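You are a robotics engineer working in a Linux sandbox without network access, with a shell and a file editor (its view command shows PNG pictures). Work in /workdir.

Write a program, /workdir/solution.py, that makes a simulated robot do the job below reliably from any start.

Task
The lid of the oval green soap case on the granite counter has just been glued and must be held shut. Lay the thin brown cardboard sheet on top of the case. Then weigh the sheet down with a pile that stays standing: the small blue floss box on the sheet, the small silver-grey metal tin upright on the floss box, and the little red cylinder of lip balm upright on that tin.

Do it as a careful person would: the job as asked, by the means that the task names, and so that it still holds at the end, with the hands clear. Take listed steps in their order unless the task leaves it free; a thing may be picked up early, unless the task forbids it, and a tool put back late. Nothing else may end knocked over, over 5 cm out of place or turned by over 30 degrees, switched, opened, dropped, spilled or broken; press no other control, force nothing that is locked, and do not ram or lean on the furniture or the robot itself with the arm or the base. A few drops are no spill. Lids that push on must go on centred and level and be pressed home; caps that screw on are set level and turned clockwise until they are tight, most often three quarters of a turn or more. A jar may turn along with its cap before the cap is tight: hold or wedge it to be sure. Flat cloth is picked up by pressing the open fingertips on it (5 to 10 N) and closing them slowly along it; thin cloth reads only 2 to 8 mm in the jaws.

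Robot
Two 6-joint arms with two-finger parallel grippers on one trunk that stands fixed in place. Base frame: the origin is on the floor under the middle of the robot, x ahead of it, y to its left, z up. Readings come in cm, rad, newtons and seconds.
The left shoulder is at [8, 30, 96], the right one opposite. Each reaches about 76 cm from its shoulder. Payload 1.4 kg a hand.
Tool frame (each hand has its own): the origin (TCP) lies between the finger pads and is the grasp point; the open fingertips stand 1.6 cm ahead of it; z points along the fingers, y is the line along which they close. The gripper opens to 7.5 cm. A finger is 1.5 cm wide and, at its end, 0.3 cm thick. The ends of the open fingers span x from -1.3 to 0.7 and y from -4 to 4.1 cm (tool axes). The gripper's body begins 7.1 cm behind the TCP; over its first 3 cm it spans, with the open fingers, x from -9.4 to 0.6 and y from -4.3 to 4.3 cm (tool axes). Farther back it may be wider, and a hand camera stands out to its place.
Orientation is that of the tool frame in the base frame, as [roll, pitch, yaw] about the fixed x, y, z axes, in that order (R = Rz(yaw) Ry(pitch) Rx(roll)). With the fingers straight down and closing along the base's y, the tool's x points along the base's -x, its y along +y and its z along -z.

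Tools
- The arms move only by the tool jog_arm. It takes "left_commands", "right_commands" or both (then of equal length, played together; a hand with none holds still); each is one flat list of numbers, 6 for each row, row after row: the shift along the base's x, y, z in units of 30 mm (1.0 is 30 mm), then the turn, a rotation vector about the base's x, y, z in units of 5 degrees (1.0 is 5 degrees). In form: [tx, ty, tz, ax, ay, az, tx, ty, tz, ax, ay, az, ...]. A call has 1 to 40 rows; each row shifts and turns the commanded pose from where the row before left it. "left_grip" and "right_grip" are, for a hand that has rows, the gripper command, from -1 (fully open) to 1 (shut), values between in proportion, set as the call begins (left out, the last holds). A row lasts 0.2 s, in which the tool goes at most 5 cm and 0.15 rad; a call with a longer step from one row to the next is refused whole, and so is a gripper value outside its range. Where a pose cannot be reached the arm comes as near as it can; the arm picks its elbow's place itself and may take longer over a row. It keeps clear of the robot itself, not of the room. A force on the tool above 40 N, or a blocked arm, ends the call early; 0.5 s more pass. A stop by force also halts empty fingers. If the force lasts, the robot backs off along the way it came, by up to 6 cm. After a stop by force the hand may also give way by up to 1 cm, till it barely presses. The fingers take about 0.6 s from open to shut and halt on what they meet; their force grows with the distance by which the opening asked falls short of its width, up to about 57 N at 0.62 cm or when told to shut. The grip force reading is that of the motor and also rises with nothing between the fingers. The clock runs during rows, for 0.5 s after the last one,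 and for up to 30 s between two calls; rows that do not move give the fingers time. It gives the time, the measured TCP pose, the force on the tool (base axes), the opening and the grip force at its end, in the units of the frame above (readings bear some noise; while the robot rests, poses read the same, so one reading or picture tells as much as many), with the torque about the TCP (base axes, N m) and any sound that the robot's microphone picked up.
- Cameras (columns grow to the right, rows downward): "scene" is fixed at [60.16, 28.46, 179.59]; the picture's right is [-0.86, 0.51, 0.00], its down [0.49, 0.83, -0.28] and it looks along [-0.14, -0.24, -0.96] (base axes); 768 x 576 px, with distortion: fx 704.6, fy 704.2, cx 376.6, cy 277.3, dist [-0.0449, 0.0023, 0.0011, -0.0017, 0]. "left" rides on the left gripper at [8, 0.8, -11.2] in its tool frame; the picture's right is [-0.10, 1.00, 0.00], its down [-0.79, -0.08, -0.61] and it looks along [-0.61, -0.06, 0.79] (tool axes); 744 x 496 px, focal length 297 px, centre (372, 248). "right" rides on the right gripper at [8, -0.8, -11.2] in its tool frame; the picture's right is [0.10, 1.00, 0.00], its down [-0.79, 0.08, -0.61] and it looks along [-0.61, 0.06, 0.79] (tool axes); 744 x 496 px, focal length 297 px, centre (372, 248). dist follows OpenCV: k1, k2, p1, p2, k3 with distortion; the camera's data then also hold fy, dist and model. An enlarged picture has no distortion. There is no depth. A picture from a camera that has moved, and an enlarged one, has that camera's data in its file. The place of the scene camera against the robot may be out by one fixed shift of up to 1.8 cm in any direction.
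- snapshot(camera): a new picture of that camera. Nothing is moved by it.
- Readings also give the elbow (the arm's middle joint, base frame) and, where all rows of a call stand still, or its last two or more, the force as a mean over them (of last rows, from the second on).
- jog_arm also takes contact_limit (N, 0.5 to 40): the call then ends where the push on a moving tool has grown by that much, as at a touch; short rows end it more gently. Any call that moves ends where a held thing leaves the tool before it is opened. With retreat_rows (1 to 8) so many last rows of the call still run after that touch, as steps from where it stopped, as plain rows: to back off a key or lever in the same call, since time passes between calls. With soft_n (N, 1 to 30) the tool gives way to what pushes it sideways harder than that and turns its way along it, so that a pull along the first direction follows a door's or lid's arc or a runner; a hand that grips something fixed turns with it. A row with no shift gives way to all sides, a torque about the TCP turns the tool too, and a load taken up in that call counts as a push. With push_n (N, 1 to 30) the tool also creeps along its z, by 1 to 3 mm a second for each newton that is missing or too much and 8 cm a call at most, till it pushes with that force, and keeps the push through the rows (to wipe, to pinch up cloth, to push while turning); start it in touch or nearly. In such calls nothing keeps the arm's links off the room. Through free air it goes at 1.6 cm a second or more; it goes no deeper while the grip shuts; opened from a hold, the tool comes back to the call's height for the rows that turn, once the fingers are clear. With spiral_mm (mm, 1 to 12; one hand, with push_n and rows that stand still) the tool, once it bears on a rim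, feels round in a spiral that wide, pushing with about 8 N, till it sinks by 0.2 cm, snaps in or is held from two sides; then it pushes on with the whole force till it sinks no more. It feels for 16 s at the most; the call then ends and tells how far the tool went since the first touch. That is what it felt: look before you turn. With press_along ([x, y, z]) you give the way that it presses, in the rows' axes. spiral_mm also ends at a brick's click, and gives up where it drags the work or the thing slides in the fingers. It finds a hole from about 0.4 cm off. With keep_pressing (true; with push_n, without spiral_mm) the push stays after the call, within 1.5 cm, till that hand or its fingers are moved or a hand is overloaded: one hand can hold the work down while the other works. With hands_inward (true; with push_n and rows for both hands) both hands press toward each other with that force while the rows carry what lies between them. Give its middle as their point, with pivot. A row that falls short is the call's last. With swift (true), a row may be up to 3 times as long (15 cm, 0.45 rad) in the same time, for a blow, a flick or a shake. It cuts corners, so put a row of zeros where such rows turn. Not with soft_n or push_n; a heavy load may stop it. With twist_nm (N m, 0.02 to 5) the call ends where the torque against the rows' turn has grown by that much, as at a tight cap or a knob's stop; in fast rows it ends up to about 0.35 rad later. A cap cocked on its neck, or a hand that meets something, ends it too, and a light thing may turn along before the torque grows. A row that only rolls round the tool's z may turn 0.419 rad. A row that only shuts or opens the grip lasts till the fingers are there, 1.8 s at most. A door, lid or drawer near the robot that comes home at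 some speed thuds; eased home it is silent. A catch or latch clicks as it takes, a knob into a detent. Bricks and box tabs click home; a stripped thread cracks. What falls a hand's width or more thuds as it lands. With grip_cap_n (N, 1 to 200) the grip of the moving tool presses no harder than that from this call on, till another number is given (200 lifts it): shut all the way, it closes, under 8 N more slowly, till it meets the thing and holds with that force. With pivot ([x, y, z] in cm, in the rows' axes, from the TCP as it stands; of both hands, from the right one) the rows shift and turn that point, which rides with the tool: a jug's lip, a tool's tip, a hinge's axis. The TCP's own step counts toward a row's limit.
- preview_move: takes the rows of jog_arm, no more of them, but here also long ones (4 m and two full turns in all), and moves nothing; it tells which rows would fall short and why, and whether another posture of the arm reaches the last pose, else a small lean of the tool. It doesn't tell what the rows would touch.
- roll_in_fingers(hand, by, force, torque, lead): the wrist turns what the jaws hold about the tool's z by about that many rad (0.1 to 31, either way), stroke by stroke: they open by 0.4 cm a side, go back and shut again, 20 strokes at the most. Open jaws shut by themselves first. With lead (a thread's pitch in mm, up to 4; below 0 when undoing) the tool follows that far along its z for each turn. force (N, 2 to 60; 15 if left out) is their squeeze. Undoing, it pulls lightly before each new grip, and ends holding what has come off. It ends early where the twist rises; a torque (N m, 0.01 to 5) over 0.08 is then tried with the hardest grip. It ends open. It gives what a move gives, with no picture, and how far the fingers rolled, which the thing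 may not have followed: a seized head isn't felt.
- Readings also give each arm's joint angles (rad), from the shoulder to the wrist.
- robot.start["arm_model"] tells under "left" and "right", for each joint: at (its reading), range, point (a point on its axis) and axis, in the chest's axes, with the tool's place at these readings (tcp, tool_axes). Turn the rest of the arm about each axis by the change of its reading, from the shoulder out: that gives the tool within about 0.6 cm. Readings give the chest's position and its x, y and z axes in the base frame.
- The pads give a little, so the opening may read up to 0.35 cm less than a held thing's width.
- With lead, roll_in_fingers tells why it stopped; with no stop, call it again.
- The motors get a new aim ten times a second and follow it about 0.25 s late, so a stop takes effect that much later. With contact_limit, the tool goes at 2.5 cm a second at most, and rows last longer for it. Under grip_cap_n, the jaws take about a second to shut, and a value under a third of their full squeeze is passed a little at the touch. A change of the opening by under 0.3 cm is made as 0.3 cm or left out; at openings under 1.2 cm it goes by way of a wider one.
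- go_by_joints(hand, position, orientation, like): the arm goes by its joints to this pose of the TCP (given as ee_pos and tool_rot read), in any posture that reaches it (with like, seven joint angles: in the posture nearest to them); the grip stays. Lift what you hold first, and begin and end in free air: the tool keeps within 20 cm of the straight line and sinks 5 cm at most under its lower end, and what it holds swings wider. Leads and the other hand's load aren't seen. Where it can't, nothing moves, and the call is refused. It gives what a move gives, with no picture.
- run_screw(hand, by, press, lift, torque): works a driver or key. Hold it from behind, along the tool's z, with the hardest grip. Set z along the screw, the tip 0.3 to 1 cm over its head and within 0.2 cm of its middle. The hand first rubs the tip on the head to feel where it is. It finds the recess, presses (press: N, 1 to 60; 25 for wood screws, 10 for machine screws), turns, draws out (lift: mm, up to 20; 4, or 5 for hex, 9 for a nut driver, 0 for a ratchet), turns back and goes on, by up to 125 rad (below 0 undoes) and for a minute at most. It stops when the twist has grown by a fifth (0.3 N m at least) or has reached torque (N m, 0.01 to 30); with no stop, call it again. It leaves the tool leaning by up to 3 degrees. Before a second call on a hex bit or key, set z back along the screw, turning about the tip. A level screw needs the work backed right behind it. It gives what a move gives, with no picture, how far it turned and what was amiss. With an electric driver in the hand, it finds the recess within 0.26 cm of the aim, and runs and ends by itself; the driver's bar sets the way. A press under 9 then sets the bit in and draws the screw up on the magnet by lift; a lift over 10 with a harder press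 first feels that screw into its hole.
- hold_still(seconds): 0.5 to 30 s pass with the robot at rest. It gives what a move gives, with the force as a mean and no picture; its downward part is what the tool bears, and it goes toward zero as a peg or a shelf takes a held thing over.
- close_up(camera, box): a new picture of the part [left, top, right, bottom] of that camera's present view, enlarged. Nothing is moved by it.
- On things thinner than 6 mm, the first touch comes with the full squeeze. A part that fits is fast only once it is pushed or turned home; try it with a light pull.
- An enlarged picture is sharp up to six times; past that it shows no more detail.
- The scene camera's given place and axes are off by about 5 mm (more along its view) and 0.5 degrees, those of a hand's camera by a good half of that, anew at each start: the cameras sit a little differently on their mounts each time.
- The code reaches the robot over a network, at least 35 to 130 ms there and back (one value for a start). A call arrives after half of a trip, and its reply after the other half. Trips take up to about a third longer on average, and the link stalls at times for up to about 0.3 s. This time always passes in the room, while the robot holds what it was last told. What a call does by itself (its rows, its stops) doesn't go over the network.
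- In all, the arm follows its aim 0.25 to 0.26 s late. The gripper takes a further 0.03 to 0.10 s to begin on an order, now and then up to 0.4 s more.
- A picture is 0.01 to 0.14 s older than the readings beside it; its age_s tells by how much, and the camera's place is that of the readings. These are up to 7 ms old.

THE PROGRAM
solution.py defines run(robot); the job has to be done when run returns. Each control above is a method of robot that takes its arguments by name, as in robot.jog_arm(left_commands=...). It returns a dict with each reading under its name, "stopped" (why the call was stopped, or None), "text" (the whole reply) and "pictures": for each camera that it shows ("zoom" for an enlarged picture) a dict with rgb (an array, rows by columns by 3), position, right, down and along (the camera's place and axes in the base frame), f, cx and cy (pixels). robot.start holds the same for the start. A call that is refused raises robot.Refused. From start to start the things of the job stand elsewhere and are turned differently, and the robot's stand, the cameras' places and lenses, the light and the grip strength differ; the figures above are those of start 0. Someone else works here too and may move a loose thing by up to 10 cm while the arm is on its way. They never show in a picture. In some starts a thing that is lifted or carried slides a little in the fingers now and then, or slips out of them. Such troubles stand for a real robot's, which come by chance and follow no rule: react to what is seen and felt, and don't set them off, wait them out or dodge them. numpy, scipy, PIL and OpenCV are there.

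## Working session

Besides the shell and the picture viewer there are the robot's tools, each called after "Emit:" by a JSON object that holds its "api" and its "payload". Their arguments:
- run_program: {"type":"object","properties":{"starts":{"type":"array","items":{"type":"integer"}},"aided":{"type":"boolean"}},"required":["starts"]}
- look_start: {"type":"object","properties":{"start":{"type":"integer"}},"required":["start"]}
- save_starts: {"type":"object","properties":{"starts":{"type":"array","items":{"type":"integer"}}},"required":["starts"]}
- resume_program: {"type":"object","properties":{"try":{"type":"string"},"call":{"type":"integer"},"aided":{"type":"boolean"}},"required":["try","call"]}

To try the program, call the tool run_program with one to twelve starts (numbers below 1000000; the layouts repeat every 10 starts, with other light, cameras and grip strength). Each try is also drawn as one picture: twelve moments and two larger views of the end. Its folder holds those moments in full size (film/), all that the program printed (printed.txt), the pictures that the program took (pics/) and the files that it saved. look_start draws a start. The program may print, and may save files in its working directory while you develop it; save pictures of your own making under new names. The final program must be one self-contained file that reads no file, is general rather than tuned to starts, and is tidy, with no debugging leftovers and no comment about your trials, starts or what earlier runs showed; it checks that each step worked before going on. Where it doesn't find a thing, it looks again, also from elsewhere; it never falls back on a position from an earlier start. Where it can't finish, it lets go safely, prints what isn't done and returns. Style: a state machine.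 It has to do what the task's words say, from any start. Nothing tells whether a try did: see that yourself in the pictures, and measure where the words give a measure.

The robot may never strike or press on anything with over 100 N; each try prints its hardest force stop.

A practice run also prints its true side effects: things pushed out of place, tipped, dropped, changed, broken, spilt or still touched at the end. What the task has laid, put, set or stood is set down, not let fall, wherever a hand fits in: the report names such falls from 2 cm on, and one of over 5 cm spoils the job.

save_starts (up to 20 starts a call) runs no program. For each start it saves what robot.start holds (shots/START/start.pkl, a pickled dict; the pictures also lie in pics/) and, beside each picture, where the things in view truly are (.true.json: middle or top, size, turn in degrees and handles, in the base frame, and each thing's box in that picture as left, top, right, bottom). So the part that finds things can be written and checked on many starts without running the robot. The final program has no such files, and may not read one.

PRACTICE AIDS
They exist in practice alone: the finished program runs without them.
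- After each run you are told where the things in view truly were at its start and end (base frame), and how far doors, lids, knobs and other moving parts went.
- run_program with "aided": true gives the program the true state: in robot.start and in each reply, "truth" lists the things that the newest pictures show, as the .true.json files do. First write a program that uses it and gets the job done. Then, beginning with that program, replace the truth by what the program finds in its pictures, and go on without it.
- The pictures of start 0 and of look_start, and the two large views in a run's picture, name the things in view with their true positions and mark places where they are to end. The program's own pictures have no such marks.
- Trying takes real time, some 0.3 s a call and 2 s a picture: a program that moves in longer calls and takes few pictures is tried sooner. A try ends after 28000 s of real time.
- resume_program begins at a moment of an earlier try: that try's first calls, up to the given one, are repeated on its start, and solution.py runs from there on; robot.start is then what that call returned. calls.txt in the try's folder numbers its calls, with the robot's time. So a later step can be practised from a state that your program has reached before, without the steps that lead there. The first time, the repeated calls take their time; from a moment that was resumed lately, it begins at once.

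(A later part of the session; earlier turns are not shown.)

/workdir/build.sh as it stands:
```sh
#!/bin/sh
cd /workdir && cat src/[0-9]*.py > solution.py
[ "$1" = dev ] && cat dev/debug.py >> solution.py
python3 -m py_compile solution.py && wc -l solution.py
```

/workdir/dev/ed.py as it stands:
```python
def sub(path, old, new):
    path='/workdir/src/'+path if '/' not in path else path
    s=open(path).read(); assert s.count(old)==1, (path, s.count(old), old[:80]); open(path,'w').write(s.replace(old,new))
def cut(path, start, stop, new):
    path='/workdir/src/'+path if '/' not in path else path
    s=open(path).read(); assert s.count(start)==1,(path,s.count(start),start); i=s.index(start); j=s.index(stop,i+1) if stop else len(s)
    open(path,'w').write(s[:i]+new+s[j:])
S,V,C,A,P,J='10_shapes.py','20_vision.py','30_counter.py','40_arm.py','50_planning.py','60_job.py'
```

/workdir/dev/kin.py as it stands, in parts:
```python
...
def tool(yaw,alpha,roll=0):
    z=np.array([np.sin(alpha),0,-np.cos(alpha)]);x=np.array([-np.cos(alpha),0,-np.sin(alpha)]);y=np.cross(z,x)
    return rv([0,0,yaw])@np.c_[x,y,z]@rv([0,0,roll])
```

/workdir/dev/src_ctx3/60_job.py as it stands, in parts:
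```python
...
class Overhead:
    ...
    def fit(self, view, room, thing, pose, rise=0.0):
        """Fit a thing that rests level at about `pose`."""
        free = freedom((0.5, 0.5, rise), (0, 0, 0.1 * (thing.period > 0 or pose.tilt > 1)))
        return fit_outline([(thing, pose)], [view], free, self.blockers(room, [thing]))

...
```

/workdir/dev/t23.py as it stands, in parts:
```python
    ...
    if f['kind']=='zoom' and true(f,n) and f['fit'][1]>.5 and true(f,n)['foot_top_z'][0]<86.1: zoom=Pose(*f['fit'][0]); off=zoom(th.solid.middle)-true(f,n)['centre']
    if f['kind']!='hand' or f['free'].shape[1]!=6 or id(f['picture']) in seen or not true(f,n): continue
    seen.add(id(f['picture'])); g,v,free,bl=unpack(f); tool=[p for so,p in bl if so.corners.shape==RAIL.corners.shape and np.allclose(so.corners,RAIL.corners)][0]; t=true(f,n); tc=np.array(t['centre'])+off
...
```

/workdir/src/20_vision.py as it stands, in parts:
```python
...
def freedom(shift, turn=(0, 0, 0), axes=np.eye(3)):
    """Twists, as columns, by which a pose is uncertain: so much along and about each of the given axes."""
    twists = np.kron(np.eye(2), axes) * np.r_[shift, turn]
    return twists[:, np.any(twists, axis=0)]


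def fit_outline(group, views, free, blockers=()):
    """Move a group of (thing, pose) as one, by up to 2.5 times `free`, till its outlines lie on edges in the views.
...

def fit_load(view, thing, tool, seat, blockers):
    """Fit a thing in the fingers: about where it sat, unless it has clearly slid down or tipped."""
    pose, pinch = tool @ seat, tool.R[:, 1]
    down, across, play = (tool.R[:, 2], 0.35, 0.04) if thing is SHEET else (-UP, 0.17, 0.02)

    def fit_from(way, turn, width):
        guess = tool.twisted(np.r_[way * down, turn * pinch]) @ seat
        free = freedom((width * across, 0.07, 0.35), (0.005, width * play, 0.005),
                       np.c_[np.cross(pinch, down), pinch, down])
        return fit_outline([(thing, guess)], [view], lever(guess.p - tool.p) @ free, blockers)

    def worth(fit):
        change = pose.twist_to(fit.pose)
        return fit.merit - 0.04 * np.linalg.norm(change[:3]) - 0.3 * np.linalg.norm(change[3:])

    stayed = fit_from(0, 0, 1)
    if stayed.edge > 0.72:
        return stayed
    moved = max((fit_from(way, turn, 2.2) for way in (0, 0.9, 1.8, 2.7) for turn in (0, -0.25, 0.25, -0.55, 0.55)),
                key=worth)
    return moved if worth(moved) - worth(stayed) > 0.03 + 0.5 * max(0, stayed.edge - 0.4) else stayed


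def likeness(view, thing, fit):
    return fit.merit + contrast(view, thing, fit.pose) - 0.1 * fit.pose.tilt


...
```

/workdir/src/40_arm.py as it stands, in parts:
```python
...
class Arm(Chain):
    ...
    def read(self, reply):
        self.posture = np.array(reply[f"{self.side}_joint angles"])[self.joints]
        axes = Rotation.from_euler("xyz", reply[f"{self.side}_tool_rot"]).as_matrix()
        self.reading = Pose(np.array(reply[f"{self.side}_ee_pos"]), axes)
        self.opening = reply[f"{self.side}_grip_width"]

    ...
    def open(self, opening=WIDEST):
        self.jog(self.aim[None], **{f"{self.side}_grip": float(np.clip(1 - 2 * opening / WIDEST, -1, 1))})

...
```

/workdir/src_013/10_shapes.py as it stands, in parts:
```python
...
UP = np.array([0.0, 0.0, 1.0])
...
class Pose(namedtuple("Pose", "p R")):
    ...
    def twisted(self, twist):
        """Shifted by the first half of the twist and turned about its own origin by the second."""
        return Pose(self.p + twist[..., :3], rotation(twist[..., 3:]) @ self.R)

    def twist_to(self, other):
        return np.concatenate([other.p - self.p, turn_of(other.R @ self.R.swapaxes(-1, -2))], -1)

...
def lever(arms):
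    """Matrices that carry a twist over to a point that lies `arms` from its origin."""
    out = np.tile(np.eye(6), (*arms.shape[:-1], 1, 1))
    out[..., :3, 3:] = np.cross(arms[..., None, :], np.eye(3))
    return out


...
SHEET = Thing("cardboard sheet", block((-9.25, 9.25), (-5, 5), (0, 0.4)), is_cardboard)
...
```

```bash
cd /workdir && python3 - <<'EOF'
exec(open('/workdir/dev/ed.py').read())
cut(V,'def fit_load(','def likeness(','''def fit_load(view, thing, tool, seat, blockers):
    """Fit a thing in the fingers: about where it sat, unless it has clearly slid down or tipped."""
    pose, pinch = tool @ seat, tool.R[:, 1]
    down = tool.R[:, 2] if thing is SHEET else -UP

    def fit_from(way, turn, loose):
        guess = tool.twisted(np.r_[way * down, turn * pinch]) @ seat
        free = freedom((0.35 if loose else 0.1, 0.07, 0.35), (0.005, 0.045 * loose, 0.005),
                       np.c_[np.cross(pinch, down), pinch, down])
        return fit_outline([(thing, guess)], [view], lever(guess.p - tool.p) @ free, blockers)

    def worth(fit):
        change = pose.twist_to(fit.pose)
        return fit.merit - 0.04 * np.linalg.norm(change[:3]) - 0.3 * np.linalg.norm(change[3:])

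    stayed = fit_from(0, 0, loose=thing is SHEET)
    if stayed.edge > 0.7:
        return stayed
    moved = max((fit_from(way, turn, True) for way in (0, 0.9, 1.8, 2.7) for turn in (0, -0.25, 0.25, -0.55, 0.55)),
                key=worth)
    return moved if worth(moved) - worth(stayed) > 0.05 + 0.5 * max(0, stayed.edge - 0.35) else stayed


''')
EOF
sed -i "s/f\['free'\].shape\[1\]!=6/f['free'].shape[1]<5/" dev/t23.py
python3 dev/t23.py 012_start3:floss 012_start8:tin 011_start8:floss 013_start0:floss 013_start0:tin 013_start0:lip 013_start2:floss 013_start2:tin 013_start2:lip 013_start3:floss 013_start3:tin 013_start3:lip
```

```text
012_start3:floss #191 -.1 .2 4/0|.1 .6 2/2|-.1 .7 3/1|-.1 .7 5/1|-.1 .7 5/1|-.1 .7 4/0|-.2 .4 1/1|
   #314 .1 .1 0/1|.1 .2 34/37|-.0 .2 11/10|-.0 .2 1/1|-.1 .1 2/1|-.1 .1 0/1|-.1 .2 0/0|
   #617 .1 .1 0/1|
   #715 .1 .1 0/1|.1 .3 1/1|.1 .2 1/1|.1 .3 1/0|-.1 .2 2/2|
   #819 .1 .3 0/0|.2 .3 4/5|.2 .3 4/5|-.1 .3 15/14|-.0 .3 18/16 e.52|-.1 .2 16/14 e.50|-.2 .2 15/13 e.51|-.1 .1 9/7 e.50|-.0 .5 15/13|.0 .4 16/14|-.1 .4 17/14|-.0 .4 2/2|
   #1516 .1 .3 0/0|.1 .0 0/1|.1 .2 3/2|.0 .2 1/1|-.1 .3 4/3 e.55|
   #1629 .1 .3 0/1|
012_start8:tin #326 .3 .2 0/1|.2 .3 2/0|.3 .2 1/3|.3 .2 1/1|.3 .3 4/1|.2 .3 6/4|.3 .2 0/2|.3 .2 2/0|.2 .3 6/8|.3 .2 6/8|.1 .3 5/7|.2 .2 4/6|
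   #607 .2 .2 0/2|.1 .3 0/2|.2 .3 9/5|.1 .2 0/3|.2 .2 1/3|.2 .1 0/3|.1 .2 3/1|
   #769 .2 .1 0/2|.1 .3 1/0|.2 .3 3/3|.2 .4 9/10|.3 .1 3/4|.1 .1 3/2|.1 .1 2/1|
011_start8:floss #179 .2 .0 0/1|.1 .3 6/6|-.1 .4 7/2|-.4 .2 7/1|-.3 .2 6/1|-.3 .3 9/0|
013_start0:floss #226 .1 .4 0/1|.0 .1 1/0|.1 .3 0/0|.2 .2 1/0|.1 .3 1/1|.3 .3 1/1|.3 .3 1/1|.3 .6 4/3|.4 .7 5/4|.4 .8 6/5|.3 .8 7/6|.2 .4 7/6|
013_start0:tin #380 .1 .1 0/0|.1 .2 1/1|.2 .2 1/1|.2 .4 1/1|.2 .3 2/2|.2 .3 2/2|.2 .4 0/0|.1 .2 3/2 e.53|
013_start0:lip #500 .2 .4 0/0|-.0 .3 1/1|-.1 .3 4/4|.1 .4 9/9|.1 .4 9/9|.2 .4 5/4|.3 .4 1/1|.3 .4 1/1|.4 .5 3/3|.2 .4 5/5|
013_start2:floss #235 .0 .2 0/0|.1 .3 1/0|-.1 .3 3/5|-.1 .4 1/2|-.0 .3 4/1|-.0 .3 6/4|-.0 .3 6/4|-.0 .3 7/4|-.0 .2 5/3|
013_start2:tin #359 .2 .1 0/1|.1 .1 1/0|.1 .1 2/2|.0 .2 0/0|.2 .1 0/1|.1 .1 0/1|.1 .0 1/1|.2 .1 1/0|
013_start2:lip #479 .2 .2 0/0|.1 .2 0/1|.0 .2 0/1|.0 .2 1/2|-.0 .2 1/2|.0 .1 1/0|.1 .1 0/1|
013_start3:floss #252 -.1 .5 3/1|-.1 .5 4/2|-.2 .2 3/1|-.3 .4 6/2|-.2 .4 5/3|-.2 .4 1/6|-.0 .4 0/7|-.2 .4 7/4|-.2 .5 7/4|-.1 .5 7/4|-.3 .6 7/4|
013_start3:tin #394 .1 .2 0/0|.1 .2 1/1|.1 .2 0/0|.1 .2 4/0|.1 .2 4/1|.1 .1 4/1|.1 .2 5/1|.0 .2 4/2 e.52|-.1 .2 5/2|
013_start3:lip #525 .2 .1 0/0|.3 .3 0/0|.3 .4 0/0|.3 .4 0/0|.3 .4 1/1|.3 .4 1/1|.4 .3 2/2|.1 .2 6/4|
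```

```bash
cd /workdir && ./build.sh dev
```

```text
1790 solution.py
```

Emit:
{"api": "run_program", "payload": {"starts": [101,104,105,106,107,109], "aided": true}}

```text
start 101: the program ran to its end; ended at 434 s after 296 calls; force stops 0; side effects: none; picture: runs/014_start101/film.png
truly, at the start (base frame, cm): cardboard sheet middle [45.5, 18.2, 86.2], turned -90.0 degrees; soap box middle [64.0, 10.1, 88.0], turned 179.0 degrees; floss box middle [53.3, 48.0, 87.5], turned -86.0 degrees; small tin middle [51.9, 36.1, 89.5], turned 13.0 degrees; lip balm middle [49.0, 29.1, 89.0], turned -90.0 degrees; body lotion bottle middle [50.0, 56.0, 93.3], turned -40.0 degrees; lid middle [64.5, -45.2, 77.7], turned -100.0 degrees; body lotion pump middle [49.7, 55.6, 103.0], slid to -0.0 (shut 0.0, open 1.3); hand wash bottle middle [57.5, 56.2, 91.8], turned -10.0 degrees; hand wash pump middle [57.4, 55.9, 100.0], slid to -0.0 (shut 0.0, open 1.3); stand mirror glass middle [56.5, -37.5, 58.5], turned to 0.0 degrees (shut -30.0, open 45.0); soap tub middle [68.5, 53.6, 89.0], turned -90.0 degrees; round soap cake middle [68.5, 53.6, 90.5], turned -90.0 degrees; cleaning alcohol bottle middle [64.5, -45.2, 64.4], turned -100.0 degrees; bag of rags middle [60.8, -54.8, 66.5]; wooden box middle [46.5, -48.2, 55.0], turned -87.0 degrees
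truly, at the end (base frame, cm): cardboard sheet middle [63.9, 10.1, 90.2], turned -63.0 degrees; soap box middle [64.0, 10.1, 88.0], turned 179.0 degrees; floss box middle [63.7, 10.1, 91.9], turned 161.0 degrees; small tin middle [63.7, 10.1, 96.9], turned 26.0 degrees; lip balm middle [63.8, 10.0, 103.4], turned -127.0 degrees; body lotion pump middle [49.7, 55.6, 103.0], slid to -0.0 (shut 0.0, open 1.3); body lotion bottle middle [50.0, 56.0, 93.3], turned -40.0 degrees; hand wash pump middle [57.4, 55.9, 100.0], slid to -0.0 (shut 0.0, open 1.3); hand wash bottle middle [57.5, 56.2, 91.8], turned -10.0 degrees
truly, parts that move: body lotion pump slides from 0 (shut) to 13 (open) mm: -0 at the start, -0 to -0 on the way, -0 at the end; hand wash pump slides from 0 (shut) to 13 (open) mm: -0 at the start, -0 to -0 on the way, -0 at the end; stand mirror glass turns from -30 (shut) to 45 (open) degrees: 0 at the start, 0 to 0 on the way, 0 at the end; washbasin tap turns from 0 (shut) to 120 (open) degrees: 0 at the start, 0 to 0 on the way, 0 at the end
stacked 5 setbacks 0 detours 1 calls 296 real 890s

start 104: the program ran to its end; ended at 417 s after 320 calls; force stops 0; side effects: none; picture: runs/014_start104/film.png
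truly, at the start (base frame, cm): cardboard sheet middle [50.5, 18.2, 86.2], turned -90.0 degrees; soap box middle [63.4, 9.5, 88.0], turned 99.0 degrees; floss box middle [51.4, 46.1, 87.5], turned -104.0 degrees; small tin middle [55.4, 34.6, 89.5], turned 90.0 degrees; lip balm middle [54.0, 29.1, 89.0], turned -90.0 degrees; body lotion bottle middle [55.0, 56.0, 93.3], turned -40.0 degrees; body lotion pump middle [54.7, 55.6, 103.0], slid to -0.0 (shut 0.0, open 1.3); hand wash bottle middle [62.5, 56.2, 91.8], turned -10.0 degrees; hand wash pump middle [62.4, 55.9, 100.0], slid to -0.0 (shut 0.0, open 1.3); stand mirror glass middle [61.5, -37.5, 58.5], turned to 0.0 degrees (shut -30.0, open 45.0); wooden box middle [51.5, -48.2, 55.0], turned -87.0 degrees; soap tub middle [73.5, 53.6, 89.0], turned -90.0 degrees; round soap cake middle [73.5, 53.6, 90.5], turned -90.0 degrees; bag of rags middle [65.8, -54.8, 66.5]; cleaning alcohol bottle middle [69.5, -45.2, 64.4], turned -100.0 degrees; stand mirror middle [61.3, -37.5, 54.3], turned -82.0 degrees
truly, at the end (base frame, cm): cardboard sheet middle [63.7, 9.3, 90.2], turned -50.0 degrees; soap box middle [63.4, 9.5, 88.0], turned 99.0 degrees; floss box middle [63.8, 8.8, 91.9], turned -123.0 degrees; small tin middle [63.8, 8.6, 96.9], turned 8.0 degrees; lip balm middle [63.8, 8.5, 103.4], turned -119.0 degrees; body lotion pump middle [54.7, 55.6, 103.0], slid to -0.0 (shut 0.0, open 1.3); body lotion bottle middle [55.0, 56.0, 93.3], turned -40.0 degrees
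truly, parts that move: body lotion pump slides from 0 (shut) to 13 (open) mm: -0 at the start, -0 to -0 on the way, -0 at the end; hand wash pump slides from 0 (shut) to 13 (open) mm: -0 at the start, -0 to -0 on the way, -0 at the end; stand mirror glass turns from -30 (shut) to 45 (open) degrees: 0 at the start, 0 to 0 on the way, 0 at the end; washbasin tap turns from 0 (shut) to 120 (open) degrees: 0 at the start, 0 to 0 on the way, 0 at the end
SET_DOWN: the tin has not come down on its spot
stacked 5 setbacks 1 detours 0 calls 320 real 832s

start 105: the program ran to its end; ended at 106 s after 108 calls; force stops 0; side effects: none; picture: runs/014_start105/film.png
truly, at the start (base frame, cm): cardboard sheet middle [40.5, 8.2, 86.2], turned -90.0 degrees; soap box middle [58.2, -1.0, 88.0], turned -17.0 degrees; floss box middle [43.9, 36.0, 87.5], turned 164.0 degrees; small tin middle [46.8, 26.3, 89.5], turned -129.0 degrees; lip balm middle [44.0, 19.1, 89.0], turned -90.0 degrees; body lotion bottle middle [45.0, 46.0, 93.3], turned -40.0 degrees; body lotion pump middle [44.7, 45.6, 103.0], slid to -0.0 (shut 0.0, open 1.3); hand wash bottle middle [52.5, 46.2, 91.8], turned -10.0 degrees; hand wash pump middle [52.4, 45.9, 100.0], slid to -0.0 (shut 0.0, open 1.3); lid middle [59.5, -55.2, 77.7], turned -100.0 degrees; soap tub middle [63.5, 43.6, 89.0], turned -90.0 degrees; round soap cake middle [63.5, 43.6, 90.5], turned -90.0 degrees; stand mirror glass middle [51.5, -47.5, 58.5], turned to 0.0 degrees (shut -30.0, open 45.0); cleaning alcohol bottle middle [59.5, -55.2, 64.4], turned -100.0 degrees; stand mirror middle [51.3, -47.5, 54.3], turned -82.0 degrees; rag middle [81.8, -30.8, 78.6], its own corners [[81.1, -25.6, 76.6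], [88.7, -28.6, 76.6], [78.6, -38.5, 78.6], [83.2, -34.3, 77.3]], 38% lying open
truly, at the end (base frame, cm): cardboard sheet middle [40.5, 8.2, 86.2], turned -90.0 degrees; soap box middle [58.2, -1.0, 88.0], turned -17.0 degrees; floss box middle [43.9, 36.0, 87.5], turned 164.0 degrees; small tin middle [46.8, 26.3, 89.5], turned -129.0 degrees; lip balm middle [44.0, 19.1, 89.0], turned -90.0 degrees; body lotion pump middle [44.7, 45.6, 103.0], slid to -0.0 (shut 0.0, open 1.3); body lotion bottle middle [45.0, 46.0, 93.3], turned -40.0 degrees; hand wash pump middle [52.4, 45.9, 100.0], slid to -0.0 (shut 0.0, open 1.3); hand wash bottle middle [52.5, 46.2, 91.8], turned -10.0 degrees; round soap cake middle [63.5, 43.6, 90.5], turned -90.0 degrees; soap tub middle [63.5, 43.6, 89.0], turned -90.0 degrees
truly, parts that move: body lotion pump slides from 0 (shut) to 13 (open) mm: -0 at the start, -0 to -0 on the way, -0 at the end; hand wash pump slides from 0 (shut) to 13 (open) mm: -0 at the start, -0 to -0 on the way, -0 at the end; stand mirror glass turns from -30 (shut) to 45 (open) degrees: 0 at the start, 0 to 0 on the way, 0 at the end; washbasin tap turns from 0 (shut) to 120 (open) degrees: 0 at the start, 0 to 0 on the way, 0 at the end
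PLAN: no hand can bring the cardboard sheet to the pile
PLAN: no hand can bring the cardboard sheet to the pile
PLAN: no hand can bring the cardboard sheet to the pile
PLAN: no hand can bring the cardboard sheet to the pile
PLAN: no hand can bring the cardboard sheet to the pile
PLAN: no hand can bring the cardboard sheet to the pile
PLAN: no hand can bring the cardboard sheet to the pile
PLAN: no hand can bring the cardboard sheet to the pile
PLAN: no hand can bring the cardboard sheet to the pile
PLAN: no hand can bring the cardboard sheet to the pile
PLAN: no hand can bring the cardboard sheet to the pile
PLAN: no hand can bring the cardboard sheet to the pile
Not on the pile: cardboard sheet, floss box, tin, lip balm
stacked 1 setbacks 12 detours 0 calls 108 real 189s

start 106: the program ran to its end; ended at 604 s after 395 calls; force stops 0; side effects: none; picture: runs/014_start106/film.png
truly, at the start (base frame, cm): cardboard sheet middle [40.5, 8.2, 86.2], turned -90.0 degrees; soap box middle [53.2, -0.1, 88.0], turned -10.0 degrees; floss box middle [47.5, 29.7, 87.5], turned 5.0 degrees; small tin middle [40.3, 27.1, 89.5], turned 84.0 degrees; lip balm middle [44.0, 19.1, 89.0], turned -90.0 degrees; body lotion bottle middle [45.0, 46.0, 93.3], turned -40.0 degrees; body lotion pump middle [44.7, 45.6, 103.0], slid to -0.0 (shut 0.0, open 1.3); hand wash bottle middle [52.5, 46.2, 91.8], turned -10.0 degrees; hand wash pump middle [52.4, 45.9, 100.0], slid to -0.0 (shut 0.0, open 1.3); lid middle [59.5, -55.2, 77.7], turned -100.0 degrees; soap tub middle [63.5, 43.6, 89.0], turned -90.0 degrees; round soap cake middle [63.5, 43.6, 90.5], turned -90.0 degrees; stand mirror glass middle [51.5, -47.5, 58.5], turned to 0.0 degrees (shut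 -30.0, open 45.0); cleaning alcohol bottle middle [59.5, -55.2, 64.4], turned -100.0 degrees; stand mirror middle [51.3, -47.5, 54.3], turned -82.0 degrees; bag of rags middle [55.8, -64.8, 66.5]
truly, at the end (base frame, cm): cardboard sheet middle [53.4, -0.1, 90.2], turned -43.0 degrees; soap box middle [53.2, -0.1, 88.0], turned -10.0 degrees; floss box middle [53.2, -0.1, 91.9], turned -14.0 degrees; small tin middle [53.3, -0.2, 96.9], turned 60.0 degrees; lip balm middle [53.2, -0.3, 103.4], turned -120.0 degrees; body lotion pump middle [44.7, 45.6, 103.0], slid to -0.0 (shut 0.0, open 1.3); body lotion bottle middle [45.0, 46.0, 93.3], turned -40.0 degrees; hand wash pump middle [52.4, 45.9, 100.0], slid to -0.0 (shut 0.0, open 1.3); hand wash bottle middle [52.5, 46.2, 91.8], turned -10.0 degrees; round soap cake middle [63.5, 43.6, 90.5], turned -90.0 degrees; soap tub middle [63.5, 43.6, 89.0], turned -90.0 degrees
truly, parts that move: body lotion pump slides from 0 (shut) to 13 (open) mm: -0 at the start, -0 to -0 on the way, -0 at the end; hand wash pump slides from 0 (shut) to 13 (open) mm: -0 at the start, -0 to -0 on the way, -0 at the end; stand mirror glass turns from -30 (shut) to 45 (open) degrees: 0 at the start, 0 to 0 on the way, 0 at the end; washbasin tap turns from 0 (shut) to 120 (open) degrees: 0 at the start, 0 to 0 on the way, 0 at the end
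CARRY: the left arm was stopped: stopped in row 7 (left hand): the held thing left the tool; the commanded pose is now the measured one
REACH: the lip balm is no longer where it was
stacked 5 setbacks 2 detours 2 calls 395 real 1260s

start 107: the program ran to its end; ended at 435 s after 305 calls; force stops 0; side effects: none; picture: runs/014_start107/film.png
truly, at the start (base frame, cm): cardboard sheet middle [45.5, 13.2, 86.2], turned -90.0 degrees; soap box middle [61.0, 6.7, 88.0], turned 11.0 degrees; floss box middle [45.9, 41.9, 87.5], turned 36.0 degrees; small tin middle [45.9, 31.5, 89.5], turned 93.0 degrees; lip balm middle [49.0, 24.1, 89.0], turned -90.0 degrees; body lotion bottle middle [50.0, 51.0, 93.3], turned -40.0 degrees; body lotion pump middle [49.7, 50.6, 103.0], slid to -0.0 (shut 0.0, open 1.3); hand wash bottle middle [57.5, 51.2, 91.8], turned -10.0 degrees; stand mirror glass middle [56.5, -42.5, 58.5], turned to 0.0 degrees (shut -30.0, open 45.0); cleaning alcohol bottle middle [64.5, -50.2, 64.4], turned -100.0 degrees; wooden box middle [46.5, -53.2, 55.0], turned -87.0 degrees; soap tub middle [68.5, 48.6, 89.0], turned -90.0 degrees; bag of rags middle [60.8, -59.8, 66.5]; stand mirror middle [56.3, -42.5, 54.3], turned -82.0 degrees
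truly, at the end (base frame, cm): cardboard sheet middle [61.2, 6.6, 90.2], turned -36.0 degrees; soap box middle [61.0, 6.7, 88.0], turned 11.0 degrees; floss box middle [61.1, 6.5, 91.9], turned -24.0 degrees; small tin middle [61.1, 6.5, 96.9], turned 70.0 degrees; lip balm middle [61.4, 6.1, 103.4], turned -84.0 degrees; body lotion pump middle [49.7, 50.6, 103.0], slid to -0.0 (shut 0.0, open 1.3); body lotion bottle middle [50.0, 51.0, 93.3], turned -40.0 degrees; hand wash bottle middle [57.5, 51.2, 91.8], turned -10.0 degrees
truly, parts that move: body lotion pump slides from 0 (shut) to 13 (open) mm: -0 at the start, -0 to -0 on the way, -0 at the end; stand mirror glass turns from -30 (shut) to 45 (open) degrees: 0 at the start, 0 to 0 on the way, 0 at the end; washbasin tap turns from 0 (shut) to 120 (open) degrees: 0 at the start, 0 to 0 on the way, 0 at the end; hand wash pump slides from 0 (shut) to 13 (open) mm: -0 at the start, -0 to -0 on the way, -0 at the end
stacked 5 setbacks 0 detours 1 calls 305 real 897s

start 109: the program ran to its end; ended at 767 s after 386 calls; force stops 0; side effects: none; picture: runs/014_start109/film.png
truly, at the start (base frame, cm): cardboard sheet middle [55.5, 3.2, 86.2], turned -90.0 degrees; soap box middle [70.4, -4.5, 88.0], turned -109.0 degrees; floss box middle [60.5, 31.9, 87.5], turned -10.0 degrees; small tin middle [56.3, 21.9, 89.5], turned 6.0 degrees; lip balm middle [59.0, 14.1, 89.0], turned -90.0 degrees; body lotion bottle middle [60.0, 41.0, 93.3], turned -40.0 degrees; body lotion pump middle [59.7, 40.6, 103.0], slid to -0.0 (shut 0.0, open 1.3); hand wash bottle middle [67.5, 41.2, 91.8], turned -10.0 degrees; hand wash pump middle [67.4, 40.9, 100.0], slid to -0.0 (shut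 0.0, open 1.3); soap tub middle [78.5, 38.6, 89.0], turned -90.0 degrees; round soap cake middle [78.5, 38.6, 90.5], turned -90.0 degrees
truly, at the end (base frame, cm): cardboard sheet middle [70.5, -4.5, 90.2], turned -48.0 degrees; soap box middle [70.4, -4.5, 88.0], turned -109.0 degrees; floss box middle [60.5, 31.9, 87.5], turned -10.0 degrees; small tin middle [56.3, 21.9, 89.5], turned 6.0 degrees; lip balm middle [59.0, 14.1, 89.0], turned -89.0 degrees; body lotion pump middle [59.7, 40.6, 103.0], slid to -0.0 (shut 0.0, open 1.3); body lotion bottle middle [60.0, 41.0, 93.3], turned -40.0 degrees; hand wash pump middle [67.4, 40.9, 100.0], slid to -0.0 (shut 0.0, open 1.3); hand wash bottle middle [67.5, 41.2, 91.8], turned -10.0 degrees
truly, parts that move: body lotion pump slides from 0 (shut) to 13 (open) mm: -0 at the start, -0 to -0 on the way, -0 at the end; hand wash pump slides from 0 (shut) to 13 (open) mm: -0 at the start, -0 to -0 on the way, -0 at the end; washbasin tap turns from 0 (shut) to 120 (open) degrees: 0 at the start, 0 to 0 on the way, 0 at the end
REACH: the hand's camera doesn't show the floss box
REACH: the hand's camera doesn't show the floss box
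REACH: the hand's camera doesn't show the floss box
REACH: the hand's camera doesn't show the floss box
REACH: the hand's camera doesn't show the floss box
REACH: the hand's camera doesn't show the floss box
REACH: the hand's camera doesn't show the floss box
REACH: the hand's camera doesn't show the floss box
REACH: the hand's camera doesn't show the floss box
REACH: the hand's camera doesn't show the floss box
REACH: the hand's camera doesn't show the floss box
REACH: the hand's camera doesn't show the floss box
Not on the pile: floss box, tin, lip balm
stacked 2 setbacks 12 detours 0 calls 386 real 1411s
```

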